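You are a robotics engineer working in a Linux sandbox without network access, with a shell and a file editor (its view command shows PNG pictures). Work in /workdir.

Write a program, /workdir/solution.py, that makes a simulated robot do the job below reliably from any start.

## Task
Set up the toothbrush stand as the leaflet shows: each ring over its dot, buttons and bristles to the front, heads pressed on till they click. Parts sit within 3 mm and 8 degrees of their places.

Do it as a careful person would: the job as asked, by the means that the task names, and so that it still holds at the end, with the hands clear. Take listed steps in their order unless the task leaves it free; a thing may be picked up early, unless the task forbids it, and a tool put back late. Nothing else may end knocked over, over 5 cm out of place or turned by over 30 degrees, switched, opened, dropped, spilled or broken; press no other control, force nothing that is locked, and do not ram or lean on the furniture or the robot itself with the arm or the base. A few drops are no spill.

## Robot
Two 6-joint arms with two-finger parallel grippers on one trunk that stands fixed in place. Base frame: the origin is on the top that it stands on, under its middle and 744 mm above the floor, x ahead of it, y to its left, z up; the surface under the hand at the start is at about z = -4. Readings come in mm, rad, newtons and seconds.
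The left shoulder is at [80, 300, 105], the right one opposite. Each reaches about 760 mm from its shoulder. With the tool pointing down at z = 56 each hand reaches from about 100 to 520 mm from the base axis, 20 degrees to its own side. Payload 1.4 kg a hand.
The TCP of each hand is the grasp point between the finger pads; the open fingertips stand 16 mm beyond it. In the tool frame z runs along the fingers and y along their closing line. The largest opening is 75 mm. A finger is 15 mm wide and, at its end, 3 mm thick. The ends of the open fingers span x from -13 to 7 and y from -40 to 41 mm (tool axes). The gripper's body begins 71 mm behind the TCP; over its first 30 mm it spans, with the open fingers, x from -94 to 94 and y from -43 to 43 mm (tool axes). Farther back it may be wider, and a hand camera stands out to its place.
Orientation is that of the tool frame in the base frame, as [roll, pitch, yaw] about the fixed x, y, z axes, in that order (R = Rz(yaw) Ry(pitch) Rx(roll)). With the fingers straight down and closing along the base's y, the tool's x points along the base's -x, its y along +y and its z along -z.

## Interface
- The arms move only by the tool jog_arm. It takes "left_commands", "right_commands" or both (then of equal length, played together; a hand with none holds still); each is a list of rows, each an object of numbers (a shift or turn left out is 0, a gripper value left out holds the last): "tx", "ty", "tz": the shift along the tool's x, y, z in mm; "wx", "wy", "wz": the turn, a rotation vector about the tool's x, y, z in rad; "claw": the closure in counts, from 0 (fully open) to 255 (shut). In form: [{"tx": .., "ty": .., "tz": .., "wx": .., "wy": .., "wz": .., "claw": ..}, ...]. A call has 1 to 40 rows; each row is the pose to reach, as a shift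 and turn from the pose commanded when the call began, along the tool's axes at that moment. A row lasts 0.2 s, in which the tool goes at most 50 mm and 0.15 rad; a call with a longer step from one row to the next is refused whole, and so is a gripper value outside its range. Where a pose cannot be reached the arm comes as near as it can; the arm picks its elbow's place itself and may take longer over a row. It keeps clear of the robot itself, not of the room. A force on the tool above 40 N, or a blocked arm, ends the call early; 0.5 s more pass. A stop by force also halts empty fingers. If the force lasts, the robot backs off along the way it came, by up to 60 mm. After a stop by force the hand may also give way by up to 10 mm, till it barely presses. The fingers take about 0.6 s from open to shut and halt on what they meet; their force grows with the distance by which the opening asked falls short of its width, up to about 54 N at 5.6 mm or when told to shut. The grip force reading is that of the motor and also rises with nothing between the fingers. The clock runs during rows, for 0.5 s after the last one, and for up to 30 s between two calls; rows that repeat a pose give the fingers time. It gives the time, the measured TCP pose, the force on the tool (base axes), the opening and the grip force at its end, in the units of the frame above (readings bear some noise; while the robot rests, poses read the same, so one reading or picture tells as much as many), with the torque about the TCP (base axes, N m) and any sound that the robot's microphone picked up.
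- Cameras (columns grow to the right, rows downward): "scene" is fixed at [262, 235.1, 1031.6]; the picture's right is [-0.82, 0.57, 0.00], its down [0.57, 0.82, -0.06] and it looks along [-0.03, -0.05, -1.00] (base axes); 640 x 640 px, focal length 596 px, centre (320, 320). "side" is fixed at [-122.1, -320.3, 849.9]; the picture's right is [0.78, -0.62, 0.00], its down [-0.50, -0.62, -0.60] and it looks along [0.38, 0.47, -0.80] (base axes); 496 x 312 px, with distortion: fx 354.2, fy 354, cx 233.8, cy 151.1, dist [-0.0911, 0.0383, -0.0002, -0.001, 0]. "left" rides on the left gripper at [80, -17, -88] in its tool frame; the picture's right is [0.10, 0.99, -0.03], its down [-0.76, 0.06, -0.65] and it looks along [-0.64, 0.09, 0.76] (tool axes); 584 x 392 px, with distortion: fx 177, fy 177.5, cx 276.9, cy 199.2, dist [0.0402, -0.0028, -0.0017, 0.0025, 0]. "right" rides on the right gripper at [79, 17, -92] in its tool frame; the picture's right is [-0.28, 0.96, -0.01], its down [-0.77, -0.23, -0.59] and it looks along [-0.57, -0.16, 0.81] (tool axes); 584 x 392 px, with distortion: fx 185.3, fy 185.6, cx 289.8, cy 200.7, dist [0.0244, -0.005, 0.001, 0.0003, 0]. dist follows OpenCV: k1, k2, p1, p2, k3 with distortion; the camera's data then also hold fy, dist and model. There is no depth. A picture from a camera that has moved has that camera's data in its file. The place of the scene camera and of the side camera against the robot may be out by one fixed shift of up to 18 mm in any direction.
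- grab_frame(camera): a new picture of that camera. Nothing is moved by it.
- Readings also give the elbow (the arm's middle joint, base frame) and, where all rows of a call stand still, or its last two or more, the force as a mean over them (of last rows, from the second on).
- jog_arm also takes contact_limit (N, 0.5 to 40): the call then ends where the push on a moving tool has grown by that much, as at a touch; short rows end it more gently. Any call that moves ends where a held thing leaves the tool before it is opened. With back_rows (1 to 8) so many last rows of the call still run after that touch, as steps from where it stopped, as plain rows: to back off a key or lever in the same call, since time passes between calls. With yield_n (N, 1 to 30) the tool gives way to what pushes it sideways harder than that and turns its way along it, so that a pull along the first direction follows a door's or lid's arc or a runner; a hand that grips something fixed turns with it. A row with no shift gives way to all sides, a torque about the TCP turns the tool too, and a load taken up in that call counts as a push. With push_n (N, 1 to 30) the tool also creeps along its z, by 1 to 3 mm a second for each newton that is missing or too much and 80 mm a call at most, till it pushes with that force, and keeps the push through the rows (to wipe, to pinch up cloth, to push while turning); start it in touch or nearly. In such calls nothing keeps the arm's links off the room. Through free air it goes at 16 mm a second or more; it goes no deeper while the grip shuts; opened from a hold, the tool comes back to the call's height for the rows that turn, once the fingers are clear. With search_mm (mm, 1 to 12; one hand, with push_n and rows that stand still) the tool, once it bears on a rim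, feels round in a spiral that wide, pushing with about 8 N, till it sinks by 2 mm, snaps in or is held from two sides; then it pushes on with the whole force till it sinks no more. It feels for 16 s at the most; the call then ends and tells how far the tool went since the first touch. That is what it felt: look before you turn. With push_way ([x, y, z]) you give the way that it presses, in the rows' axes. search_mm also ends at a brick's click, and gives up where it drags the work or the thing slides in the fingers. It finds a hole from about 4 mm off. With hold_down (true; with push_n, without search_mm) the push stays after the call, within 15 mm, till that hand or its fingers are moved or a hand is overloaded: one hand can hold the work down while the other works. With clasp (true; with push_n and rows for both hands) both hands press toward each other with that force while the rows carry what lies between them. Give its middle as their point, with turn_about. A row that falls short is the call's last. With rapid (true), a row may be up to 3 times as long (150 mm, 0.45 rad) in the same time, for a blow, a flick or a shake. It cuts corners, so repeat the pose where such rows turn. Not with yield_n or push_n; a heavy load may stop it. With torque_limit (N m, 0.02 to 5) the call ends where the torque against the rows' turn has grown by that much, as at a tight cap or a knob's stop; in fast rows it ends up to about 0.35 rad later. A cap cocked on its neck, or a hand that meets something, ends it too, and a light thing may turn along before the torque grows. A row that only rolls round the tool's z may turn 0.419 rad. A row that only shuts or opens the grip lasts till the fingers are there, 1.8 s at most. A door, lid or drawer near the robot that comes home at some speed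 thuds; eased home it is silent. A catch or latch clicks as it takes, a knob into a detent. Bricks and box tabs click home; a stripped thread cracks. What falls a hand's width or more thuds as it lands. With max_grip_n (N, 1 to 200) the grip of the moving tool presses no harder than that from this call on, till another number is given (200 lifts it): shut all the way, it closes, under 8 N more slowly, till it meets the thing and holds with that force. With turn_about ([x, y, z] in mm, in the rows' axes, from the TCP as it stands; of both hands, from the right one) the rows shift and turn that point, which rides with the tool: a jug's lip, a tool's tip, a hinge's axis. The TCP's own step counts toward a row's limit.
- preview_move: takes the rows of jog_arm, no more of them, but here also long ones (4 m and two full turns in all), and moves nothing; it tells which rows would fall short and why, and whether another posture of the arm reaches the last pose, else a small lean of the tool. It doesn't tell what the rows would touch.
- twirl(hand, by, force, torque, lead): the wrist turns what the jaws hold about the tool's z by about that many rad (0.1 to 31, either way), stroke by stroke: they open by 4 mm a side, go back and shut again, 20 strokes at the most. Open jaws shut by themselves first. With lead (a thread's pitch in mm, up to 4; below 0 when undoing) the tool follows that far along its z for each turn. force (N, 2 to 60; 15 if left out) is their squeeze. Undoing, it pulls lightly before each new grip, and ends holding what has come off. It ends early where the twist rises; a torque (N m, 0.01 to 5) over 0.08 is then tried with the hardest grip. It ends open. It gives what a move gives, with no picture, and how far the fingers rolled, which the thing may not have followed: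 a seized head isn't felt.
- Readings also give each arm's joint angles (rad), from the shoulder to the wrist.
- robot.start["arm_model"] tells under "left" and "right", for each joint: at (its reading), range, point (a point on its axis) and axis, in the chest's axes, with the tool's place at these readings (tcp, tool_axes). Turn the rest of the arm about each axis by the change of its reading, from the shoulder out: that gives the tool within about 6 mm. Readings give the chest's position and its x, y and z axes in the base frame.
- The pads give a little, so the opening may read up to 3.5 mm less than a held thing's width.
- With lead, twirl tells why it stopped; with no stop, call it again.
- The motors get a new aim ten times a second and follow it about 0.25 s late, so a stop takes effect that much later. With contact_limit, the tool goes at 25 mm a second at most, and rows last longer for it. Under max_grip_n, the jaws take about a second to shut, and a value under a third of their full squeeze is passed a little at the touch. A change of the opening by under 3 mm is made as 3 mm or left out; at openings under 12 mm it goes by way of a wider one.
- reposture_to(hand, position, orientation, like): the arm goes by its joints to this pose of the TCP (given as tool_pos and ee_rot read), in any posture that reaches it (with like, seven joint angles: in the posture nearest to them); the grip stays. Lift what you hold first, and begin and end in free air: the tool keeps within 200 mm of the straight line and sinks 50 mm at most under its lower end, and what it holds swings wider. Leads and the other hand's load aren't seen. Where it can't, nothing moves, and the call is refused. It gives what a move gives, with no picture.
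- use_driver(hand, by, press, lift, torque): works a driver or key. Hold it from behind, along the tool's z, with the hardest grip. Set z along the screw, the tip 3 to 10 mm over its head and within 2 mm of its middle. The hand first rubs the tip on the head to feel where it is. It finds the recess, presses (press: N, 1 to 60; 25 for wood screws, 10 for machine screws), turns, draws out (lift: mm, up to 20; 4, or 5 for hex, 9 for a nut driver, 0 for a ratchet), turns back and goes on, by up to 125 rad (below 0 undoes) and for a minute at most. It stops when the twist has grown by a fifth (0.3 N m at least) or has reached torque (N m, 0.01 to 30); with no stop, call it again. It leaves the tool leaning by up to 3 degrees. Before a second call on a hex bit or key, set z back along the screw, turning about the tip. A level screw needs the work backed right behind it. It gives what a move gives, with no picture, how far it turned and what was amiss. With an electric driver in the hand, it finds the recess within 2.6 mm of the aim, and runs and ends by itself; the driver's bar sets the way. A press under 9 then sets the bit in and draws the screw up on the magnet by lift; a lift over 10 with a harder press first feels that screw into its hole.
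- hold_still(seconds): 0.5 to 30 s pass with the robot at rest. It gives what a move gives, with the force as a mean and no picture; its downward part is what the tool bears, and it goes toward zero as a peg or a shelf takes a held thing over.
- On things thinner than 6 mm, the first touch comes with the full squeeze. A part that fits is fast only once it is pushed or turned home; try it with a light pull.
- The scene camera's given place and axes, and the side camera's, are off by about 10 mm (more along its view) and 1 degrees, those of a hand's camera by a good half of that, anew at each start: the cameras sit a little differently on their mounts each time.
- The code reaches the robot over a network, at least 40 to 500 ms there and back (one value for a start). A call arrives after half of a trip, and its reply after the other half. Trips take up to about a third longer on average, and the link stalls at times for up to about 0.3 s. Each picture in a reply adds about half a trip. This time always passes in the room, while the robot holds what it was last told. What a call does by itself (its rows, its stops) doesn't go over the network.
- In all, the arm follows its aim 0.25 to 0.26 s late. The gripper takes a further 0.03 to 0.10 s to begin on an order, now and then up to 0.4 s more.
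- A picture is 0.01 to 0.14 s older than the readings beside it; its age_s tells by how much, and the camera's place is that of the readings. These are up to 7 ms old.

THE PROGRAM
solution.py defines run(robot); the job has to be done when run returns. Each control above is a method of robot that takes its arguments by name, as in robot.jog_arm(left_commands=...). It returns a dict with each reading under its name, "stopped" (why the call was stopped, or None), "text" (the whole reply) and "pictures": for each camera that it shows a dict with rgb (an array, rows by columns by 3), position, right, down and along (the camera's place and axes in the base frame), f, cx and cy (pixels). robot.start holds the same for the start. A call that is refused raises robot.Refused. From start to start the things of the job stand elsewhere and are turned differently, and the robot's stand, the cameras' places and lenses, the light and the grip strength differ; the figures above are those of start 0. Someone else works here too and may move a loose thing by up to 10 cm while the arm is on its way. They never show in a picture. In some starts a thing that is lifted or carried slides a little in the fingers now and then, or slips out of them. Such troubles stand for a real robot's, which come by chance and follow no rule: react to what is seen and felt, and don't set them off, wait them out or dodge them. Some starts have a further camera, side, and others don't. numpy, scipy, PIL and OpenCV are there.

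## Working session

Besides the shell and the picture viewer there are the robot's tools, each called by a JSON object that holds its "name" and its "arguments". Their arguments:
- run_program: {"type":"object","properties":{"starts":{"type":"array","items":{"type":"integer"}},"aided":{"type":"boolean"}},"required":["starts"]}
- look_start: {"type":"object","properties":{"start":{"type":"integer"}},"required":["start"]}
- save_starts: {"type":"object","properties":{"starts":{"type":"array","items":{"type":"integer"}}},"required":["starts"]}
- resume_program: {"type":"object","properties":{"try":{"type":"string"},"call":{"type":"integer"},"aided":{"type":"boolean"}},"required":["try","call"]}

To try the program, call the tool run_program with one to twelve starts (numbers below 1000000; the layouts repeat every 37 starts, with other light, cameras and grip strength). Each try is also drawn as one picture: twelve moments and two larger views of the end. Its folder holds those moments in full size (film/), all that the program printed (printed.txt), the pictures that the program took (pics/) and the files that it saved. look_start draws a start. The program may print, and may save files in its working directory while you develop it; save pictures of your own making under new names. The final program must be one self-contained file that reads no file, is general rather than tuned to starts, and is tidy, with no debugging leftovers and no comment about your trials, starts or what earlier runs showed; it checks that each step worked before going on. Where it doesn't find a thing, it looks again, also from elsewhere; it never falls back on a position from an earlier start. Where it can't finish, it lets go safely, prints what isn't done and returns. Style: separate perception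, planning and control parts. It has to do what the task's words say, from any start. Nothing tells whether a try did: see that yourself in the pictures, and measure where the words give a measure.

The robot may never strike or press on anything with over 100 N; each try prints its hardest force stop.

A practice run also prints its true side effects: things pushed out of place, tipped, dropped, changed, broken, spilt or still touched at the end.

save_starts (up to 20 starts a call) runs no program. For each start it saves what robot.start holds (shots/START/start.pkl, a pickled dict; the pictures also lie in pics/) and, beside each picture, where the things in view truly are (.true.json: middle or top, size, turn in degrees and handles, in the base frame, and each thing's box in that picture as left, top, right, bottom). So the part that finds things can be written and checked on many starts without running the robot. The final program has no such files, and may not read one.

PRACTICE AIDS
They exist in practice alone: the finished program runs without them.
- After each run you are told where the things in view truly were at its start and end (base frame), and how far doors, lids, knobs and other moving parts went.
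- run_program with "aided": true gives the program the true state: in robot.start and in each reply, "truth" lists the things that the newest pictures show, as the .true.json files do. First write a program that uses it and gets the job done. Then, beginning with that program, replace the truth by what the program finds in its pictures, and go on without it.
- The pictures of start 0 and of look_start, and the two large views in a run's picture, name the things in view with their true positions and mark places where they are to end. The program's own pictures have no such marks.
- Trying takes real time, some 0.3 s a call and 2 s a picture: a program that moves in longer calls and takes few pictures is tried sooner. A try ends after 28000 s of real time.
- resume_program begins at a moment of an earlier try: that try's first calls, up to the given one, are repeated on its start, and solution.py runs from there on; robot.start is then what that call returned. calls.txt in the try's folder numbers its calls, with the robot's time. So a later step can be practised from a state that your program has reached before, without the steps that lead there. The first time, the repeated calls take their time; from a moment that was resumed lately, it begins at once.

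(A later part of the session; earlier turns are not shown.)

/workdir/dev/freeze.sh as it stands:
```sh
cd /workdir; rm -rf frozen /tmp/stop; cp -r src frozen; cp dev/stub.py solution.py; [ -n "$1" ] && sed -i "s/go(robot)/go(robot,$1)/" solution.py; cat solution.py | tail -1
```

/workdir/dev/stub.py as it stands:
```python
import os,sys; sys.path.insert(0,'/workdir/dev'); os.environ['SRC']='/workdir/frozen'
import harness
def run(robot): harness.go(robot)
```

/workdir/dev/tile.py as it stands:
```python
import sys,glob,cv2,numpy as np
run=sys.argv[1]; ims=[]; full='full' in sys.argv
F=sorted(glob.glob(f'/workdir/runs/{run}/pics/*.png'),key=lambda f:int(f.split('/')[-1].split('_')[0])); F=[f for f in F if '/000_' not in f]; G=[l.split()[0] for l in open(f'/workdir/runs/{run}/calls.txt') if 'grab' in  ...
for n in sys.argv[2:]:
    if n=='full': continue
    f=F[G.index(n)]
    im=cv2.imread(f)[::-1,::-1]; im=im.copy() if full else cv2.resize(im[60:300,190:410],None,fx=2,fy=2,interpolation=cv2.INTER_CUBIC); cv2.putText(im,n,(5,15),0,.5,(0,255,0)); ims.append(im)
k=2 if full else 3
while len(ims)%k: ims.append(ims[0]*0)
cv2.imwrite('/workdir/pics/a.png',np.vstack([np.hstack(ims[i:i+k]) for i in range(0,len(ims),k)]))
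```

```bash
cd /workdir && cat > solution.py <<'EOF'
def run(robot):
    for k in ('right_tool_pos','right_ee_rot','right_gripper_width','right_wrist_force','heard'): print(k,robot.start.get(k))
    r=robot.grab_frame(camera="right")
    for t in r.get('truth',[]):
        if 'pink ring' in str(t): print(t)
EOF
cat src/50_arm.py
```

```text
# ======================================================================================
# Control: the arms
# ======================================================================================

class Arm:
    """Moves one soft arm. Tool poses that go in and out are true ones, not those of the motors."""

    ROWS_PER_CALL = 40
    USUAL_DRAG = 1e-3 * np.array([[6, 9, 12, 11, 10, 8], [-6, -10, -13, -14, -10, -8]])

    def __init__(self, robot, hand):
        self.robot, self.hand = robot, hand
        self.kinematics = Kinematics(robot.start, hand)
        self.reading = robot.start
        self.command, self.anchored = self.joints, False
        self.first_picture = robot.start["pictures"].get(hand) or self.picture()
        self.calibration = ArmCalibration(self.kinematics, invert(self.read_pose) @ View(hand, self.first_picture).pose)
        self.shape = ArmShape(self.kinematics, self.calibration.mount)
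        self.drag = self.USUAL_DRAG

    @property
    def read_pose(self):
        rotation = Rotation.from_euler("xyz", self.reading[self.hand + "_ee_rot"]).as_matrix()
        return make_pose(rotation, self.reading[self.hand + "_tool_pos"])

    @property
    def joints(self):
        return self.kinematics.solve(self.read_pose)

    @property
    def true_joints(self):
        return self.calibration.true_joints(Posture(self.joints, self.command - self.joints))

    @property
    def tool(self):
        return self.calibration.tool_at(self.true_joints)

    @property
    def opening(self):
        return self.reading[self.hand + "_gripper_width"]

    def picture(self):
        return self.robot.grab_frame(camera=self.hand)["pictures"][self.hand]

    def clouds(self, joints=None):
        """The arm as convex clouds of points, in its present posture or another."""
        joints = self.true_joints if joints is None else joints
        pieces = self.shape.whole(joints, self.calibration.tool_at(joints), self.opening)
        return [apply(pose, hull.rim) for hull, pose in pieces]

    def lens(self):
        """What the camera can see past the fingers, in the tool's frame."""
        view = View(self.hand, self.first_picture)
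        view.pose = self.calibration.mount
        view.block([apply(pose, hull.rim) for hull, pose in self.shape.hand(np.eye(4), self.opening)], 3)
        return view

    def anchor(self, commands=()):
        """Makes the commanded pose known, by asking outright for one of some motor postures or the present one."""
        self.command, self.anchored = self.joints, False
        for command in [*commands, self.joints]:
            pose = self.kinematics.pose(command)
            with contextlib.suppress(self.robot.Refused):
                self.reading = self.robot.reposture_to(
                    hand=self.hand, position=pose[:3, 3].tolist(), like=self.reading[self.hand + "_joint angles"],
                    orientation=Rotation.from_matrix(pose[:3, :3]).as_euler("xyz").tolist())
                self.command, self.anchored = command, True
                return

    def rows_for(self, commands, opening=None):
        steps = invert(self.kinematics.pose(self.command)) @ self.kinematics.pose(commands)
        claw = {} if opening is None else {"claw": float(np.clip((76 - opening) / 0.3, 0, 255))}
        return {self.hand + "_commands": [dict(zip(("tx", "ty", "tz", "wx", "wy", "wz"), row), **claw)
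                                          for row in np.hstack([steps[:, :3, 3], rot_log(steps[:, :3, :3])]).tolist()]}

    def accepts(self, postures):
        """Whether the robot would let the arm into some postures, coming from above."""
        commands = self.calibration.motor_joints(np.array(postures))
        stops = [self.command, np.r_[self.command[0], READY[1:]], np.r_[commands[0, 0], READY[1:]], commands[0]]
        way = np.vstack([np.linspace(first, last, 12)[1:] for first, last in itertools.pairwise(stops)])
        try:
            reply = self.robot.preview_move(**self.rows_for(np.vstack([way, commands])))
        except self.robot.Refused:
            return False
        short = re.search(r"fall short: row ([\d, ]+)", reply["text"])
        return not short or int(short[1].split(",")[-1]) <= len(way)

    def play(self, commands, opening=None, **options):
        """Sends motor postures, one a row."""
        for first in range(0, len(commands), self.ROWS_PER_CALL):
            way = np.array([self.command, *commands[first:first + self.ROWS_PER_CALL]])
            try:
                self.reading = self.robot.jog_arm(**self.rows_for(way[1:], opening), **options)
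            except self.robot.Refused as refusal:
                raise Trouble(f"a move of the {self.hand} arm was refused: {refusal}") from None
            self.command = way[-1]
            reasons = [text for key, text in self.reading.items() if text and (key == "stopped" or "out of reach" in key)]
            if reasons:
                reached = norm((way - self.joints) * Reach.LEVERS).argmin()
                self.anchor(way[max(reached - 1, 0)::-1][:2])
                raise Trouble(f"the {self.hand} arm was stopped: {reasons[0]}")

    def rows_between(self, first, last, stride):
        """Postures from one to another, so spaced that the tool goes one stride in each row."""
        poses = self.kinematics.pose(np.linspace(first, last, 9))
        steps = invert(poses[:-1]) @ poses[1:]
        length = 8 * np.maximum(norm(steps[:, :3, 3]), 330 * norm(rot_log(steps[:, :3, :3]))).max()
        return list(np.linspace(first, last, int(max(length, 250 * abs(last - first).max()) / stride) + 2)[1:])

    def command_for(self, target, motion):
        """The motor command that brings the true joints to a target against their friction."""
        share = np.clip(0.5 + motion / 0.003, 0, 1)
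        pull = share * self.drag[0] + (1 - share) * self.drag[1]
        return 2 * target - self.calibration.true_joints(Posture(target, pull)) + pull

    def follow(self, waypoints, stride=35.0, pause=0):
        """Moves through true joint postures, and learns the joints' friction from where it ends."""
        here, command, rows = self.true_joints, self.command, []
        for target in waypoints:
            motion, here = target - here, target
            rows += [command] * pause * bool(rows) + self.rows_between(command, self.command_for(target, motion), stride)
            command = rows[-1]
        self.play(rows + [command] * 3)
        surprise = np.clip(self.command - self.joints - self.drag, -0.012, 0.012) * [motion > 0.004, motion < -0.004]
        self.drag = self.USUAL_DRAG * np.clip((self.drag + 0.4 * surprise) / self.USUAL_DRAG, 0.25, 1.7)

    def settle(self, tool, point=(0, 0, 0), tolerance=0.8, tries=7):
        """Nudges the tool until a point that rides with it is where the tool pose asks; returns the miss."""
        for left in range(tries, -1, -1):
            miss = norm((apply(self.tool, point) - apply(tool, point)) * [1, 1, 0.7])
            turn = norm(rot_log(self.tool[:3, :3].T @ tool[:3, :3]))
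            if not left or max(miss, 50 * turn) < tolerance or miss > 5 and left < tries - 1:
                return miss
            self.glide(tool)
            tolerance *= 1.15

    def glide(self, tool, stride=12.0, point=(0, 0, 0)):
        """Moves to a tool pose so that a point that rides with the tool goes straight."""
        rider = make_pose(position=point)
        here, there = self.tool @ rider, tool @ rider
        length = max(norm(there[:3, 3] - here[:3, 3]), 150 * norm(rot_log(here[:3, :3].T @ there[:3, :3])))
        poses = blend(here, there, np.linspace(0, 1, int(length / 12) + 2)[1:]) @ invert(rider)
        waypoints = self.calibration.joints_for(poses)
        if self.calibration.slack(waypoints).min() < 0:
            raise Trouble(f"a straight move is out of the {self.hand} arm's reach")
        self.follow(waypoints, stride)

    def set_opening(self, opening=None, **options):
        """Moves the fingers; with no opening given, they are only given the time to come to rest."""
        try:
            self.play([self.command] * 3, opening, **options)
        except Trouble:
            self.anchor()
            self.play([self.command] * 3, opening, **options)

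    def press_down(self, tool, most):
        """Bears down harder and harder over a tool pose until something clicks or gives way, then eases off.

        Returns whether the click came, and how far the tool sank.
        """
        trim, push, depth, clicked, easing = np.zeros(6), 3.0, -np.inf, False, False
        while push > -3:
            torques = self.kinematics.bearing(self.true_joints, max(push, 0))
            bent = self.true_joints + 0.7 * self.calibration.sag * torques
            height = self.calibration.tool_at(bent)[2, 3] - tool[2, 3]
            error = self.calibration.joints_for(shifted(tool, height * UP)) - bent
            easing |= not np.isfinite(error).all()
            trim += 0.6 * np.nan_to_num(error)
            try:
                self.play([self.joints + np.nan_to_num(error) + trim - torques / self.kinematics.STIFFNESS] * 2)
            except Trouble:
                easing = True
            clicked |= any(sound in str(self.reading.get("heard")) for sound in ("snap", "click"))
            depth = depth if easing else max(depth, -height)
            easing |= clicked or push >= most or depth > 1.5 * SNAP_TRAVEL
            debug("   press", push, self.force, depth, clicked)
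            push += -4 if easing else 3
        return clicked, depth


class Rig:
    """Both arms. One works at a time, while the other waits folded over its own foot."""

    NARROW, ARM_GAP = 14.0, 112.0

    def __init__(self, robot):
        self.arms = {hand: Arm(robot, hand) for hand in HANDS}
        self.arm = self.arms["left"]
        self.berths = {hand: READY for hand in HANDS}
        self.terrain = None
        self.held, self.grip = None, None

    def other(self, arm):
        return self.arms[HANDS[arm.hand == "left"]]

    def unfold(self):
        """Lifts the hands from where they start, and folds the arms."""
        for arm in self.arms.values():
            position = arm.tool[:3, 3]
            outward = unit((position - arm.kinematics.base) * [1, 1, 0])
            tipped = turned_about(position, 0.55 * np.cross(outward, UP)) @ arm.tool
            arm.glide(shifted(tipped, (255 - position[2]) * UP), stride=20)
            arm.anchor()
            arm.set_opening(self.NARROW)
            arm.follow([np.r_[arm.true_joints[0], READY[1:]], READY], stride=45)

    def look(self):
        arm = self.arm
        view = View(arm.hand, arm.picture())
        joints = arm.kinematics.solve(view.pose @ invert(arm.calibration.stated_mount))
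        view.posture, view.opening = Posture(joints, arm.command - joints), arm.opening
        view.pose = arm.calibration.tool_at(arm.calibration.true_joints(view.posture)) @ arm.calibration.mount
        self.mask(view, 2)
        return view

    def mask(self, view, margin):
        """Marks where the robot shows in a picture."""
        arm = self.arms[view.name]
        view.tool = view.pose @ invert(arm.calibration.mount)
        own = arm.shape.hand(view.tool, view.opening) + arm.shape.limbs(arm.calibration.true_joints(view.posture))
        view.block([apply(pose, hull.rim) for hull, pose in own] + self.other(arm).clouds(), margin)

    def reach(self, arm, without=(), opening=None):
        """What an arm can do among the known things, with what it holds, while the other arm is in its berth."""
        parts = [part for part in self.terrain.scene.parts if part not in (*without, self.held)]
        load = None
        if self.held not in (None, *without) and arm is self.arm:
            load = unapply(self.grip, self.held.shape.rims().reshape(-1, 3))
        other, padding = self.other(arm), circle(self.ARM_GAP, self.ARM_GAP, around(8))[:, None]
        clouds = [np.vstack(cloud + padding) for cloud in other.clouds(self.berths[other.hand])]
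        return Reach(arm.calibration, arm.shape, self.terrain.with_things(parts, clouds), opening or arm.opening, load)

    def track_held(self):
        if self.held:
            self.held.pose = self.arm.tool @ invert(self.grip)

    def travel(self, joints):
        arm = self.arm
        arm.follow(self.reach(arm).path(arm.true_joints, joints), 25 if self.held else 38, pause=1)
        if not arm.anchored:
            arm.anchor()

    def choose_berths(self):
        """Turns each folded arm aside, as far as no wall is near."""
        for hand, arm in self.arms.items():
            postures = np.linspace(ASIDE, READY, 5) * MIRRORS[hand]
            self.berths[hand] = postures[np.minimum(self.reach(arm).clearance(postures), 22).argmax()]
            self.arm = arm
            self.park()

    def park(self):
        berth = self.berths[self.arm.hand]
        if abs(self.arm.true_joints - berth).max() > 0.05:
            self.travel(berth)

    def use(self, hand):
        if hand != self.arm.hand:
            self.park()
            self.arm = self.arms[hand]
            self.arm.anchor([self.arm.command])
        return self.arm
```

{"name": "resume_program", "arguments": {"try": "033_start66", "call": 330, "aided": true}}

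```text
start 66: the program ran to its end; ended at 873 s after 1 calls; force stops 0; side effects: teeth ring pink is still touched; picture: runs/035_start66/film.png
truly, at the start (base frame, mm): toothbrush handle middle [283.0, 199.0, 78.0], turned -53.0 degrees; pink ring middle [364.0, 83.0, 6.0], turned -5.0 degrees; brush cover middle [248.0, -522.0, 7.0], turned 141.0 degrees; toothbrush handle middle [357.0, 188.0, 78.0], turned 119.0 degrees; teal ring middle [437.0, 85.0, 6.0], turned -151.0 degrees; brush cover middle [208.0, -401.0, 16.0], turned 114.0 degrees; toothbrush handle middle [431.0, 178.0, 78.0], turned 55.0 degrees; yellow ring middle [257.0, 133.0, 6.0], turned 0.0 degrees; brush cover middle [383.0, -286.0, 16.0], turned -109.0 degrees; mint rinsing cup middle [495.0, 97.0, 41.0], turned 18.0 degrees; mint rinsing cup middle [460.0, -399.0, 41.0], turned 79.0 degrees; brush head middle [172.0, -415.0, 39.0], turned -78.0 degrees; brush head middle [269.0, -408.0, 39.0], turned -50.0 degrees; brush head middle [347.0, -426.0, 39.0], turned -87.0 degrees; orange coupling middle [378.0, 352.0, 10.0], turned -108.0 degrees; pink coupling middle [434.0, 405.0, 10.0], turned -108.0 degrees
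truly, at the end (base frame, mm): toothbrush handle middle [287.0, -172.0, 96.0], turned -98.0 degrees; pink ring middle [296.0, -72.0, 149.0], turned 35.0 degrees; brush cover middle [248.0, -522.0, 7.0], turned 141.0 degrees; toothbrush handle middle [294.0, -118.0, 96.0], turned -96.0 degrees; teal ring middle [294.0, -117.0, 148.0], turned -153.0 degrees; brush cover middle [208.0, -401.0, 16.0], turned 114.0 degrees; toothbrush handle middle [304.0, -61.0, 96.0], turned -97.0 degrees; yellow ring middle [287.0, -172.0, 148.0], turned -43.0 degrees; brush cover middle [383.0, -286.0, 16.0], turned -109.0 degrees; mint rinsing cup middle [495.0, 97.0, 41.0], turned 18.0 degrees; mint rinsing cup middle [460.0, -399.0, 41.0], turned 79.0 degrees; brush head middle [172.0, -415.0, 39.0], turned -79.0 degrees; brush head middle [269.0, -408.0, 39.0], turned -50.0 degrees; brush head middle [347.0, -426.0, 39.0], turned -87.0 degrees; toothbrush stand middle [283.0, -116.0, 22.0], turned -98.0 degrees; toothbrush work board middle [449.0, -140.0, 4.0], turned -98.0 degrees
right_tool_pos [296.1, -55.6, 174.8]
right_ee_rot [-3.141, 0.407, -2.257]
right_gripper_width 17.4
right_wrist_force [-0.7, 1.2, 2.4]
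heard None
{'name': 'pink ring', 'centre': [296.0, -72.0, 149.0], 'size': [21.0, 20.0, 9.0], 'yaw': 35.0, 'tilt': 1, 'foot_top_z': [144.0, 153.0]}
```

```bash
cd /workdir && ls runs/035_start66/pics && python - <<'EOF'
import cv2,glob,numpy as np
f=sorted(glob.glob('runs/035_start66/pics/*right.png'))[-1]
im=cv2.imread(f)[::-1,::-1]
import subprocess
subprocess.run('python dev/tile.py 033_start66 245 249 318 322 280',shell=True)
a=cv2.imread('pics/a.png')
a[480:,880:]=cv2.resize(im[60:300,190:410],None,fx=2,fy=2,interpolation=cv2.INTER_CUBIC)
cv2.imwrite('pics/a.png',a)
EOF
```

```text
380_right.json
380_right.png
141 141
```

View /workdir/pics/a.png

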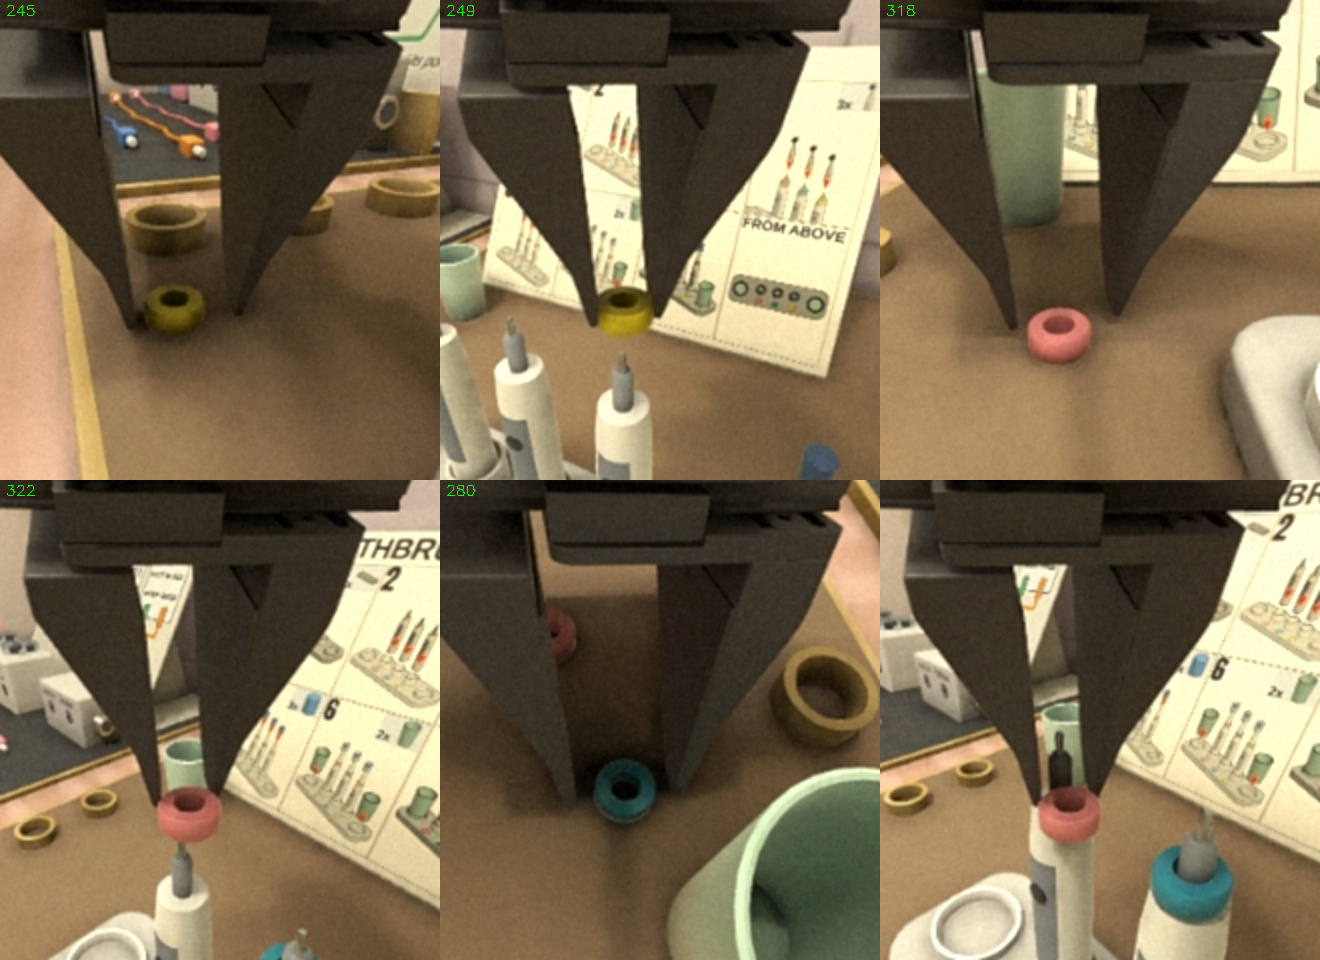

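{"name": "resume_program", "arguments": {"try": "033_start66", "call": 318, "aided": true}}

```text
start 66: the program ran to its end; ended at 844 s after 1 calls; force stops 0; side effects: none; picture: runs/036_start66/film.png
truly, at the start (base frame, mm): toothbrush handle middle [283.0, 199.0, 78.0], turned -53.0 degrees; pink ring middle [364.0, 83.0, 6.0], turned -5.0 degrees; brush cover middle [248.0, -522.0, 7.0], turned 141.0 degrees; toothbrush handle middle [357.0, 188.0, 78.0], turned 119.0 degrees; teal ring middle [437.0, 85.0, 6.0], turned -151.0 degrees; brush cover middle [208.0, -401.0, 16.0], turned 114.0 degrees; toothbrush handle middle [431.0, 178.0, 78.0], turned 55.0 degrees; yellow ring middle [257.0, 133.0, 6.0], turned 0.0 degrees; brush cover middle [383.0, -286.0, 16.0], turned -109.0 degrees; mint rinsing cup middle [495.0, 97.0, 41.0], turned 18.0 degrees; mint rinsing cup middle [460.0, -399.0, 41.0], turned 79.0 degrees; brush head middle [172.0, -415.0, 39.0], turned -78.0 degrees; brush head middle [269.0, -408.0, 39.0], turned -50.0 degrees; brush head middle [347.0, -426.0, 39.0], turned -87.0 degrees; orange coupling middle [378.0, 352.0, 10.0], turned -108.0 degrees; pink coupling middle [434.0, 405.0, 10.0], turned -108.0 degrees
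truly, at the end (base frame, mm): toothbrush handle middle [287.0, -172.0, 96.0], turned -98.0 degrees; pink ring middle [364.0, 83.0, 6.0], turned -5.0 degrees; brush cover middle [248.0, -522.0, 7.0], turned 141.0 degrees; toothbrush handle middle [294.0, -118.0, 96.0], turned -96.0 degrees; teal ring middle [294.0, -117.0, 148.0], turned -153.0 degrees; brush cover middle [208.0, -401.0, 16.0], turned 114.0 degrees; toothbrush handle middle [303.0, -62.0, 96.0], turned -97.0 degrees; yellow ring middle [287.0, -172.0, 148.0], turned -43.0 degrees; brush cover middle [383.0, -286.0, 16.0], turned -109.0 degrees; mint rinsing cup middle [495.0, 97.0, 41.0], turned 18.0 degrees; mint rinsing cup middle [460.0, -399.0, 41.0], turned 79.0 degrees; brush head middle [172.0, -415.0, 39.0], turned -79.0 degrees; brush head middle [269.0, -408.0, 39.0], turned -50.0 degrees; brush head middle [347.0, -426.0, 39.0], turned -87.0 degrees; toothbrush stand middle [283.0, -116.0, 22.0], turned -98.0 degrees; toothbrush work board middle [449.0, -140.0, 4.0], turned -98.0 degrees
right_tool_pos [364.8, 95.9, 34.2]
right_ee_rot [3.058, 0.372, -3.058]
right_gripper_width 33.9
right_wrist_force [-0.4, 0.4, 0.2]
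heard None
{'name': 'pink ring', 'centre': [364.0, 83.0, 6.0], 'size': [21.0, 20.0, 9.0], 'yaw': -5.0, 'tilt': 0, 'foot_top_z': [2.0, 11.0]}
```

```bash
cd /workdir && sed -n 303,318p runs/033_start66/calls.txt | tr '\n' ';'; python dev/tile.py 033_start66 304 306 309 318 full; cat dev/harness.py
```

```text
303 811.1 s jog_arm;304 811.5 s grab_frame;305 818.1 s jog_arm;306 818.5 s grab_frame;307 821.2 s jog_arm;308 827.3 s jog_arm;309 827.8 s grab_frame;310 830.1 s jog_arm;311 831.9 s jog_arm;312 833.6 s jog_arm;313 835.4 s jog_arm;314 837.1 s jog_arm;315 838.9 s jog_arm;316 840.8 s jog_arm;317 842.6 s jog_arm;318 843.1 s grab_frame;141 141
"dev: records a try (replies + snapshots), compares with the truth, and can replay the first calls of an earlier try"
import os; os.environ.setdefault('OMP_NUM_THREADS','1'); os.environ.setdefault('OPENBLAS_NUM_THREADS','1')
import sys,time,traceback,resource; sys.path.insert(0,'/workdir/dev')
import lib; from lib import *
cv2.setNumThreads(1)
def stream(f):
    f=open(f,'rb')
    while True:
        try: yield pickle.load(f)
        except (EOFError,pickle.UnpicklingError): return
LIMIT=850
class Done(BaseException): pass
class Rec:
    def __init__(s,robot,old=None,upto=0,out='.'):
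        s.r=robot; s.old=stream(f'/workdir/runs/{old}/calls.pkl') if old else None; s.upto=upto; s.n=0; s.f=open(out+'/calls.pkl','wb'); s.log=open(out+'/log.txt','w',buffering=1); s.snap=open(out+'/snaps.pkl','wb')
        s.start=next(s.old) if old else dict(robot.start); pickle.dump(s.start,s.f); s.Refused=robot.Refused if robot else type('Refused',(Exception,),{}); s.truth=s.start.get('truth',[]); s.all={}; lib.debug=s.debug
        s.said=0
        def say(*a):
            s.said+=1; s.debug('PRINT',*map(str,a))
            if s.said<7 or a[0][0] in 'NT': print(f'[{s.n}]',str(a[0])[:130])
        lib.print=say
    def __getattr__(s,name):
        def call(**k):
            if s.n<s.upto:
                try: n,k0,r=next(s.old)
                except StopIteration: raise Done()
                if n!=name or not same(k,k0): s.debug('DIVERGED',n,name); print('DIVERGED at',s.n,n,name); raise Done()
            elif s.r is None or s.n>LIMIT or os.path.exists("/tmp/stop"): raise Done()
            elif s.pending and name=='jog_arm': r=s.inject(k)
            else: r=dict(getattr(s.r,name)(**k))
            s.n+=1; pickle.dump((name,k,r),s.f); s.f.flush(); s.truth=r.get('truth') or []
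            if s.n<90:
                for t in s.truth: s.all[t['name'],tuple(t['centre'])]=t
            if r.get('heard') or r.get('stopped'): s.debug('HEARD',str(r.get('heard')),str(r.get('stopped')))
            return r
        return call
    pending=False; drops=0; rng=None
    def inject(s,k):
        s.pending=False; key=[x for x in k if x.endswith('_commands')][0]; rows=k[key]; i=int(s.rng.integers(0,max(len(rows)-4,1)))
        wide=float(np.clip((76-s.width-12)/.3,0,255)); rows=rows[:i]+[dict(x,claw=wide) for x in rows[i:i+3]]
        s.r.jog_arm(**{key:rows}); r=dict(s.r.jog_arm(**{key:[dict(claw=255)]*3})); r['stopped']='INJECTED drop'; return r
    def debug(s,*a):
        if a[0]=='gripped': s.width=a[1]
        if a[0]=='lifted' and s.drops:
            s.rng=s.rng or np.random.default_rng(int(abs(s.start['left_tool_pos'][0])*10)); s.pending=s.rng.random()<s.drops
        V=[x for x in a if isinstance(x,list) and x and isinstance(x[0],View)]; S=[x for x in a if isinstance(x,Scene)]; P=[x for x in a if isinstance(x,Part)]
        T=list(s.all.values()) if a[0]=='survey' else s.truth
        if V and S:
            lean=lambda p:replace(p,shape=None); site=copy.copy(S[0].site); site.shape=None
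            pickle.dump(dict(label=a[0],n=s.n,views=[{k:(np.packbits(x) if k=='blocked' else x) for k,x in v.__dict__.items() if k not in('levels','tints')} for v in V[0]],site=site,palette=S[0].palette,parts=[lean(p) for p in S[0].parts],
                clutter=S[0].clutter if a[0] in('survey','search') else None,part=lean(P[0]) if P else None,index=next((i for i,p in enumerate(S[0].parts) if P and p is P[0]),None),truth=T),s.snap); s.snap.flush()
        s.log.write(f'{s.n} '+' '.join(('\n    ' if len(P)>3 else '')+versus(x,T) if isinstance(x,Part) else '%.2f'%x if isinstance(x,(float,np.floating)) else str(x) for x in a if not isinstance(x,Scene) and not any(x is v for v in V))+'\n')
def same(a,b):
    if isinstance(a,dict): return a.keys()==b.keys() and all(same(a[k],b[k]) for k in a)
    if isinstance(a,list): return len(a)==len(b) and all(same(x,y) for x,y in zip(a,b))
    return abs(a-b)<.02 if isinstance(a,float) else a==b
def nearest(p,T):
    c=[t for t in T if t['name'].endswith(p.kind.name)]
    return min(c,key=lambda t:norm(p.middle-t['centre'])) if c else None
def versus(p,T):
    t=nearest(p,T); o='%s %s y%.0f t%.0f s%.2f'%(p,p.middle.round().astype(int),np.degrees(heading(p.pose[:3,0])),np.degrees(np.arccos(np.clip(p.pose[2,2],-1,1))),p.score)
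    if t: o+=' {d%s'%(p.middle-t['centre']).round(1)+(' dy%.0f'%np.degrees(wrap(heading(p.pose[:3,0])-np.radians(t['yaw']-90))) if p.kind.keyed else '')+' t%s}'%t['tilt']
    return o
def snaps(run,labels=None):
    for e in stream(f'/workdir/runs/{run}/snaps.pkl'):
        if labels and not e['label'].startswith(labels): continue
        V=[]
        for d in e['views']:
            v=View.__new__(View); v.__dict__.update(d); v.blocked=np.unpackbits(v.blocked)[:v.rgb.size//3].reshape(v.rgb.shape[:2])>0; e['palette'].balance(v); V.append(v)
        site=e['site']; site.__dict__.setdefault('gap',409.5-site.board_edges[1]); site.shape=stand_shape(site.scale); S=Scene(site,e['palette']); S.parts=e['parts']; S.clutter=e['clutter']
        for p in S.parts+[e['part']]*(e['part'] is not None): p.shape=part_shape(p.kind,site.scale)
        yield e['label'],e['n'],V,S,(S.parts[e['index']] if e['index'] is not None else e['part']),e['truth']
def go(robot,old=None,upto=0,out='.',drops=0,limit=1300):
    global LIMIT; LIMIT=limit
    R=Rec(robot,old,upto,out); R.drops=drops; t0=time.time()
    try: lib.run(R)
    except Done: pass
    except Exception: print(''.join(traceback.format_exc().splitlines(True)[-7:])); R.log.write(traceback.format_exc())
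    print('calls',R.n,'cpu %.0f real %.0f mem %d'%(time.process_time(),time.time()-t0,resource.getrusage(0).ru_maxrss//1024))
if __name__=='__main__':
    os.makedirs('/tmp/replay',exist_ok=True); go(None,sys.argv[1],int(sys.argv[2]) if len(sys.argv)>2 else 10**6,'/tmp/replay')
```

View /workdir/pics/a.png

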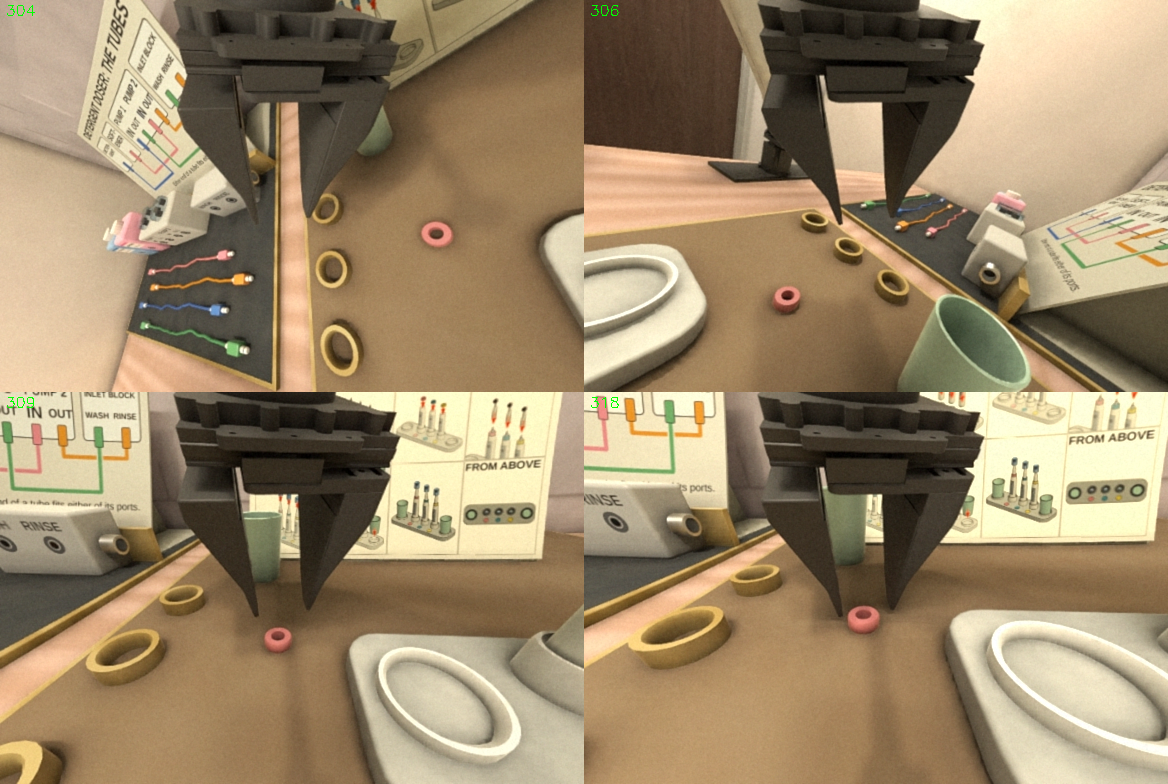

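```bash
cd /workdir && sh dev/freeze.sh 'limit=345'
```

```text
def run(robot): harness.go(robot,limit=345)
```

{"name": "run_program", "arguments": {"starts": [66,60], "aided": true}}

```text
start 66: the program ran to its end; ended at 906 s after 346 calls; force stops 0; side effects: none; picture: runs/037_start66/film.png
truly, at the start (base frame, mm): toothbrush handle middle [283.0, 199.0, 78.0], turned -53.0 degrees; pink ring middle [364.0, 83.0, 6.0], turned -5.0 degrees; brush cover middle [248.0, -522.0, 7.0], turned 141.0 degrees; toothbrush handle middle [357.0, 188.0, 78.0], turned 119.0 degrees; teal ring middle [437.0, 85.0, 6.0], turned -151.0 degrees; brush cover middle [208.0, -401.0, 16.0], turned 114.0 degrees; toothbrush handle middle [431.0, 178.0, 78.0], turned 55.0 degrees; yellow ring middle [257.0, 133.0, 6.0], turned 0.0 degrees; brush cover middle [383.0, -286.0, 16.0], turned -109.0 degrees; mint rinsing cup middle [495.0, 97.0, 41.0], turned 18.0 degrees; mint rinsing cup middle [460.0, -399.0, 41.0], turned 79.0 degrees; brush head middle [172.0, -415.0, 39.0], turned -78.0 degrees; brush head middle [269.0, -408.0, 39.0], turned -50.0 degrees; brush head middle [347.0, -426.0, 39.0], turned -87.0 degrees; orange coupling middle [378.0, 352.0, 10.0], turned -108.0 degrees; pink coupling middle [434.0, 405.0, 10.0], turned -108.0 degrees
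truly, at the end (base frame, mm): toothbrush handle middle [287.0, -172.0, 96.0], turned -99.0 degrees; pink ring middle [364.0, 83.0, 6.0], turned -5.0 degrees; brush cover middle [248.0, -522.0, 7.0], turned 141.0 degrees; toothbrush handle middle [294.0, -118.0, 96.0], turned -98.0 degrees; teal ring middle [294.0, -118.0, 148.0], turned -152.0 degrees; brush cover middle [208.0, -401.0, 16.0], turned 114.0 degrees; toothbrush handle middle [302.0, -63.0, 96.0], turned -98.0 degrees; yellow ring middle [287.0, -173.0, 148.0], turned -53.0 degrees; brush cover middle [383.0, -286.0, 16.0], turned -109.0 degrees; mint rinsing cup middle [495.0, 97.0, 41.0], turned 18.0 degrees; mint rinsing cup middle [460.0, -399.0, 41.0], turned 79.0 degrees; brush head middle [172.0, -415.0, 39.0], turned -78.0 degrees; brush head middle [269.0, -408.0, 39.0], turned -50.0 degrees; brush head middle [347.0, -426.0, 39.0], turned -87.0 degrees; orange coupling middle [378.0, 352.0, 10.0], turned -108.0 degrees; inlet block middle [548.0, 366.0, 41.0], turned -98.0 degrees
calls 346 cpu 112 real 995 mem 331

start 60: the program ran to its end; ended at 764 s after 346 calls; force stops 0; side effects: teeth ring pink is still touched; picture: runs/037_start60/film.png
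truly, at the start (base frame, mm): toothbrush handle middle [222.0, 20.0, 72.0], turned 117.0 degrees; pink ring middle [240.0, -74.0, 4.0], turned -180.0 degrees; brush cover middle [106.0, -443.0, 4.0], turned -176.0 degrees; toothbrush handle middle [293.0, 22.0, 72.0], turned -176.0 degrees; teal ring middle [301.0, -76.0, 4.0], turned 21.0 degrees; brush cover middle [250.0, -544.0, 13.0], turned -12.0 degrees; toothbrush handle middle [363.0, 23.0, 72.0], turned -49.0 degrees; yellow ring middle [372.0, -50.0, 4.0], turned 146.0 degrees; brush cover middle [405.0, -355.0, 13.0], turned 137.0 degrees; mint rinsing cup middle [411.0, -273.0, 36.0], turned -46.0 degrees; mint rinsing cup middle [484.0, -476.0, 36.0], turned -166.0 degrees; brush head middle [233.0, -571.0, 34.0], turned -115.0 degrees; brush head middle [288.0, -594.0, 34.0], turned -86.0 degrees; brush head middle [380.0, -576.0, 34.0], turned -156.0 degrees; inlet block middle [396.0, 215.0, 39.0], turned -91.0 degrees; toothbrush work board middle [430.0, -271.0, 2.0], turned -89.0 degrees
truly, at the end (base frame, mm): toothbrush handle middle [280.0, -221.0, 89.0], turned -90.0 degrees; pink ring middle [240.0, -74.0, 4.0], turned -180.0 degrees; brush cover middle [106.0, -443.0, 4.0], turned -176.0 degrees; toothbrush handle middle [282.0, -274.0, 89.0], turned -88.0 degrees; teal ring middle [282.0, -274.0, 138.0], turned -30.0 degrees; brush cover middle [250.0, -544.0, 13.0], turned -12.0 degrees; toothbrush handle middle [282.0, -327.0, 89.0], turned -87.0 degrees; yellow ring middle [283.0, -327.0, 138.0], turned 32.0 degrees; mint rinsing cup middle [411.0, -273.0, 36.0], turned -46.0 degrees; mint rinsing cup middle [484.0, -476.0, 36.0], turned -166.0 degrees; brush head middle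 [288.0, -594.0, 34.0], turned -86.0 degrees; brush head middle [380.0, -576.0, 34.0], turned -156.0 degrees; toothbrush stand middle [271.0, -274.0, 18.0], turned -89.0 degrees; green coupling middle [190.0, 157.0, 8.0], turned -79.0 degrees; orange coupling middle [270.0, 176.0, 8.0], turned -113.0 degrees; toothbrush work board middle [430.0, -271.0, 2.0], turned -89.0 degrees
[85] white handle (right): the white handle seems to have been moved
[217] yellow ring (right): the yellow ring seems to have been moved
[253] yellow ring (right): the yellow ring is not where it should be
calls 346 cpu 106 real 809 mem 330
```

```bash
cd /workdir && grep -av "lower\|press" runs/037_start66/log.txt | tail -42 | cut -c1-170; cat src/22_edges.py; sed -n 1,140p src/24_find.py
```

```text
225 plan white handle (left) left 1.26 True
230 watch
239 at grip white handle [430 179  80] y-35 t0 s0.77 {d[-0.6  0.7  1.6] dy0 t0} 1.90 [-2.5  1.1 -0.3]
240 gripped 24.10 26.92 [-1.2  0.9  0.2]
241 lifted None white handle [429 179 107] y-35 t1 s0.77 {d[1.1 0.3 1.1] dy0 t0} 24.10
245 in hand white handle [300 -62 103] y173 t2 s0.41 {d[ -1.5  -1.5 -25.3] dy1 t1} 0.80 0.67 0.77 False False
245 hover white handle [301 -63 130] y172 t1 s0.77 {d[-0.8 -2.2  2.3] dy-0 t1} 23.80
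245    target 0.92 0.28 [-1.77 -1.86 -0.16] 1.56
257 down white handle [301 -65  98] y172 t0 s0.77 {d[ 0.4 -1.7  2.2] dy-0 t1}
265 examine white handle [301 -65  98] y172 t0 s0.77 {d[-0.6 -1.7  2.2] dy-0 t0}
265    found white handle [298 -63 106] y175 t2 s0.39 {d[-4.1  0.4 10.1] dy3 t0}
269 examine white handle [301 -65  98] y172 t0 s0.77 {d[-0.6 -1.7  2.2] dy-0 t0}
269    found white handle [298 -62  98] y175 t0 s0.42 {d[-4.   0.5  1.8] dy3 t0}
269 verify white handle (left) [ 3.72 -0.93 -0.29] 3.33
275 examine yellow ring [257 132   9] y0 t0 s0.87 {d[ 0.4 -0.6  2.6] t0}
275    found yellow ring [256 133  10] y0 t0 s0.74 {d[-1.   0.1  3.6] t0}
275 plan yellow ring (right) right 2.74 True
281 watch
289 at grip yellow ring [256 133   9] y0 t0 s0.87 {d[-0.6 -0.1  3.3] t0} 2.09 [ 1.4 -0.6  1.8]
290 gripped 19.70 20.58 [ 0.6 -0.5  1.4]
291 lifted None yellow ring [255 130  16] y-0 t1 s0.87 {d[-0.6 -1.5  3.2] t1} 19.70
293 in hand yellow ring [ 284 -175  195] y-53 t1 s0.94 {d[-2.8 -1.5  3.8] t0} 0.92 0.92 0.65 False False
293 hover yellow ring [ 285 -175  194] y-53 t1 s0.87 {d[-2.  -0.9  3.1] t0} 19.70
293    target 0.88 0.97 [ 1.1   0.4  -0.14] 1.03
303 down yellow ring [ 285 -173  151] y-53 t0 s0.87 {d[-2.6  0.2  3.4] t0}
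309 examine yellow ring [ 285 -173  151] y-53 t0 s0.87 {d[-1.6  0.2  3.4] t0}
309    found yellow ring [ 286 -173  150] y-53 t0 s0.77 {d[-1.3  0.2  2.2] t0}
309 verify yellow ring (right) [ 0.08 -0.35 -0.06] 0.00
313 examine teal ring [436  84   8] y0 t0 s0.94 {d[-0.5 -1.2  2.1] t0}
313    found teal ring [435  85   9] y0 t0 s0.89 {d[-1.9 -0.   2.6] t0}
313 plan teal ring (middle) right 4.01 True
316 watch
325 at grip teal ring [436  85   8] y0 t0 s0.94 {d[-1.5 -0.4  2.5] t0} 2.73 [-0.4 -0.6  0.4]
326 gripped 20.00 20.58 [ 0.  -0.7  0.9]
327 lifted None teal ring [437  85  27] y-0 t0 s0.94 {d[ 0.2 -0.   2.5] t0} 20.00
329 in hand teal ring [ 295 -118  192] y-1 t8 s0.76 {d[-0.8  1.2  1.1] t0} 0.81 0.81 0.73 False False
329 hover teal ring [ 295 -118  195] y-1 t1 s0.94 {d[-0.9  0.6  3.6] t0} 20.00
329    target 0.83 0.85 [-0.73  1.36 -0.31] 0.79
337 down teal ring [ 294 -117  151] y-1 t0 s0.94 {d[-1.1  0.4  3.3] t0}
343 examine teal ring [ 294 -117  151] y-1 t0 s0.94 {d[-0.1  1.4  3.3] t0}
343    found teal ring [ 293 -117  151] y-1 t0 s0.91 {d[-1.3  0.7  2.8] t0}
343 verify teal ring (middle) [ 1.26 -0.86  0.53] -0.00


# ======================================================================================
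# Perception: fitting outlines to the edges in pictures
# ======================================================================================

def find_edges(view, points, outward, reach):
    """Looks across projected outline points for the nearest strong edge.

    Returns how many pixels outward each edge lies, the directions of the search and a weight for each.
    """
    pixels = view.project(points)
    along = unit(view.project(points + 0.1 * np.cross(unit(points - view.eye), outward)) - pixels)
    across = along[:, ::-1] * [1, -1]
    steps = np.arange(-np.ceil(2 * reach) - 2, np.ceil(2 * reach) + 3) / 2
    line = pixels[:, None] + steps[:, None] * across[:, None]
    strips = view.sample(view.levels, np.hstack([line + side * along[:, None] for side in (-0.8, 0, 0.8)]))
    profile = strips.reshape(len(points), 3, len(steps), 3).mean(1)
    slope = norm(profile[:, 2:] - profile[:, :-2])
    before, here, after, steps = slope[:, :-2], slope[:, 1:-1], slope[:, 2:], steps[2:-2]
    score = np.sqrt(here) * ((here >= before) & (here > after)) * np.exp(-0.5 * (steps / reach) ** 2)
    pick = np.arange(len(points)), score.argmax(1)
    before, here, after = before[pick], here[pick], after[pick]
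    offset = steps[pick[1]] + np.clip(0.25 * (after - before) / np.maximum(2 * here - before - after, 1e-6), -0.3, 0.3)
    return offset, across, (score[pick] > 0) * np.clip((here - 4) / 12, 0, 1)


def open_to_view(view, points, others):
    """Which points the picture shows, clear of the robot and of other things."""
    seen = view.shows(view.project(points)) & (unapply(view.pose, points)[..., 2] > 20)
    for other in others:
        if seen.any():
            seen[seen] = ~other.hides(view.eye, points[seen])
    return seen


@dataclass
class Fit:
    """A fitted pose, the growth in size, the share of the outline that lies on edges, and the share in view."""
    pose: np.ndarray
    growth: float
    support: float
    seen: float


def credible(shift, ray, depth_share=0.35):
    """What to take for real of a shift that one picture shows; along the line of sight it tells the least."""
    return 0.8 * shift + (depth_share - 0.8) * (shift @ ray) * ray


def fit_outline(shape, pose, views, freedom, others=(), reach=4.0, pivot=None, growth=0.0):
    """Moves a shape until its outline lies on the pictures' edges.

    The columns of freedom are the likely errors of the pose: shifts and turns about the pivot.
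    Each picture may be out by a small shift of its own, and all edges by a common swell.
    """
    pivot = apply(pose, shape.middle) if pivot is None else pivot
    size = freedom.shape[1]
    values = np.zeros(size + 2 + 2 * len(views))

    def current():
        motion = freedom @ values[:size]
        return shifted(turned_about(pivot, motion[3:]) @ pose, motion[:3]), pivot + motion[:3], 1 + growth * values[size]

    for span in np.maximum(reach * 0.72 ** np.arange(8), 1.5):
        moved, centre, grown = current()
        normal, pull = np.eye(len(values)), -values.copy()
        on_edge = in_view = best_share = 0.0
        for k, view in enumerate(views):
            points, outward = shape.outline(unapply(moved, view.eye))
            points, outward = apply(moved, grown * points), outward @ moved[:3, :3].T
            seen = open_to_view(view, points, others)
            if seen.sum() < 5:
                continue
            points, outward, pixel = points[seen], outward[seen], view.pixel_size(centre)
            offsets, across, weights = find_edges(view, points, outward, span)
            gradient = ((view.project(points[:, None] + 0.1 * np.eye(3)) - view.project(points)[:, None])
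                        * across[:, None]).sum(2) / 0.1
            slopes = np.zeros((len(points), len(values)))
            slopes[:, :size] = np.hstack([gradient, np.cross(points - centre, gradient)]) @ freedom
            slopes[:, size] = growth * (gradient * (points - moved[:3, 3])).sum(1)
            slopes[:, size + 1] = 0.2
            slopes[:, size + 2 + 2 * k:size + 4 + 2 * k] = across * view.doubt / pixel
            errors = offsets - slopes[:, size + 1:] @ values[size + 1:]
            worth = min(1.0, 1.2 / pixel) ** 2
            on_edge += worth * ((weights > 0.15) & (abs(errors) < max(0.8, 0.7 / pixel))).sum()
            in_view, best_share = in_view + worth * len(points), max(best_share, seen.mean())
            weights = worth * weights / (1 + (errors / (0.35 * span)) ** 2) / 0.8 ** 2
            normal += slopes.T @ (slopes * weights[:, None])
            pull += slopes.T @ (weights * errors)
        values += np.linalg.solve(normal, pull)
    moved, _, grown = current()
    return Fit(moved, grown, on_edge / max(in_view, 1e-6), best_share)


# ======================================================================================
# Perception: finding the stand and the parts
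# ======================================================================================

@dataclass(eq=False)
class Part:
    """A part as it was last seen.

    With it go how well its colour stood out, the share of its outline in view, and how much of that lay on edges.
    """
    kind: Kind
    colour: str
    shape: Shape
    pose: np.ndarray
    contrast: float = 0.0
    seen: float = 0.0
    support: float = 0.0

    def __str__(self):
        return f"{self.colour} {self.kind.name}"

    @property
    def score(self):
        return np.sqrt(max(self.contrast, 0) * max(self.support - 0.25, 0) / 0.75)

    @property
    def proof(self):
        """The support, drawn toward a middling one where little of the part is in view."""
        return np.average([self.support, 0.7], weights=[self.seen, 0.25])

    @property
    def middle(self):
        return apply(self.pose, self.shape.middle)

    @property
    def lying(self):
        return abs(self.pose[2, 2]) < 0.7

    def hides(self, eye, points):
        rays, offset = unit(points - eye), self.middle - eye
        if (norm(np.cross(rays, offset)) > self.shape.middle[2] + self.kind.radius).all():
            return np.zeros(len(points), bool)
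        return self.shape.hides(unapply(self.pose, eye), unapply(self.pose, points), 1.0)

    def overlaps(self, other):
        mine, theirs = (apply(part.pose, part.shape.discs[:, :3]) for part in (self, other))
        return (norm(mine[:, None] - theirs) < 0.6 * (self.shape.discs[:, 6:7] + other.shape.discs[:, 6])).any()


class Group:
    """Several things that are fitted as one, in the base frame."""

    def __init__(self, site, parts):
        self.things, self.parts = [site] + parts, parts

    def outline(self, eye):
        rows = []
        for thing in self.things:
            points, outward = thing.shape.outline(unapply(thing.pose, eye))
            row = np.hstack([apply(thing.pose, points), outward @ thing.pose[:3, :3].T])
            for part in self.parts:
                row = row if part is thing else row[~part.hides(eye, row[:, :3])]
            rows.append(row)
        return np.hsplit(np.vstack(rows), 2)


class Site:
    """The stand, the board under it, and the gap from that to the board of the next work place on its left.

    The stand's x points to its front, its y to the robot's right.
    """

    BOARD_THICKNESS, BOARD_BORDER = 9.0, 8.0

    def __init__(self, pose, scale, dot_colours):
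        self.pose, self.scale, self.dot_colours = pose, scale, dot_colours
        self.shape = stand_shape(scale)
        self.board_pose, self.board_edges, self.gap = pose, (np.inf, np.inf, np.inf), 0.0

    def spot(self, point):
        return self.pose @ make_pose(position=self.scale * np.array(point))

    def inside_board(self, points):
        """How far points lie inside the board's front, left and right edge."""
        front, right, _ = np.moveaxis(unapply(self.board_pose, points), -1, 0)
        return np.min([edge - out for edge, out in zip(self.board_edges, (front, -right, right))], 0)

    def floor(self, points):
        """The height of what a thing would rest on at some points: the table, a board or the stand's plate."""
        off_board = np.maximum(self.inside_board(points), self.next_door(points)) < 0
        rise = np.select([self.under_stand(points), off_board], [PLATE_TOP, -self.BOARD_THICKNESS])
        return self.board_pose[2, 3] + self.scale * rise

    def height_of(self, part):
        """How far a part floats over the floor."""
        points = apply(part.pose, part.shape.creases[:, 0])
        return points[:, 2].min() - self.floor(points).min()

    def under_stand(self, points):
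        return (abs(unapply(self.pose, points)[..., :2]) < self.scale * np.add(PLATE_CORNER, PLATE[0][0] - 3)).all(-1)

    def looks_like(self, colour, points):
        """Which points lie where the stand itself has a colour."""
        if colour in self.dot_colours:
            return norm((points - self.spot(DOTS[self.dot_colours.index(colour)])[:3, 3])[..., :2]) < DOT_RADIUS
        return self.under_stand(points) & (colour == "white")

    def far_off(self, points):
        return (self.inside_board(points) < -240) | (unapply(self.board_pose, points)[..., 0] < -380)

    def walled(self, points):
        """At which points walls may stand: far off the board, save on the left, where the table goes on."""
        front, right, _ = np.moveaxis(unapply(self.board_pose, points), -1, 0)
        return self.far_off(points) & ((right > -self.board_edges[1]) | (front < -380))

    def next_door(self, points):
        """How far points lie inside the board of the next work place."""
        front, right, _ = np.moveaxis(unapply(self.board_pose, points), -1, 0)
        return np.minimum(-right - self.board_edges[1] - self.gap, self.board_edges[0] + 15 - front)

    def in_work_area(self, points):
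        return ~self.far_off(points) & (self.next_door(points) < 15)

    def unknown_heights(self, points):
        """How high things may stand outside the work area: next door they are low at the edge and tall at the back."""
        depth, behind = self.next_door(points) - 14, -190 - unapply(self.board_pose, points)[..., 0]
        next_door = np.minimum(2.2 * depth, 125) + 3 * np.maximum(behind, 0)
        return np.select([depth > -14 * (behind > 0), self.far_off(points)], [next_door, 130], -np.inf)


def best_views(views, point, count):
    seeing = [view for view in views if open_to_view(view, point + circle(8, 0, around(4)), ()).sum() > 2]
    return sorted(seeing, key=lambda view: norm(view.eye - point) / view.focal[0])[:count]


def find_plates(views, palette):
    """Yields the white patches that have the size of the stand's plate: their middles, directions and scales."""
    grid = level_grid((40, -650), (600, 650), 3, PLATE_TOP)
```

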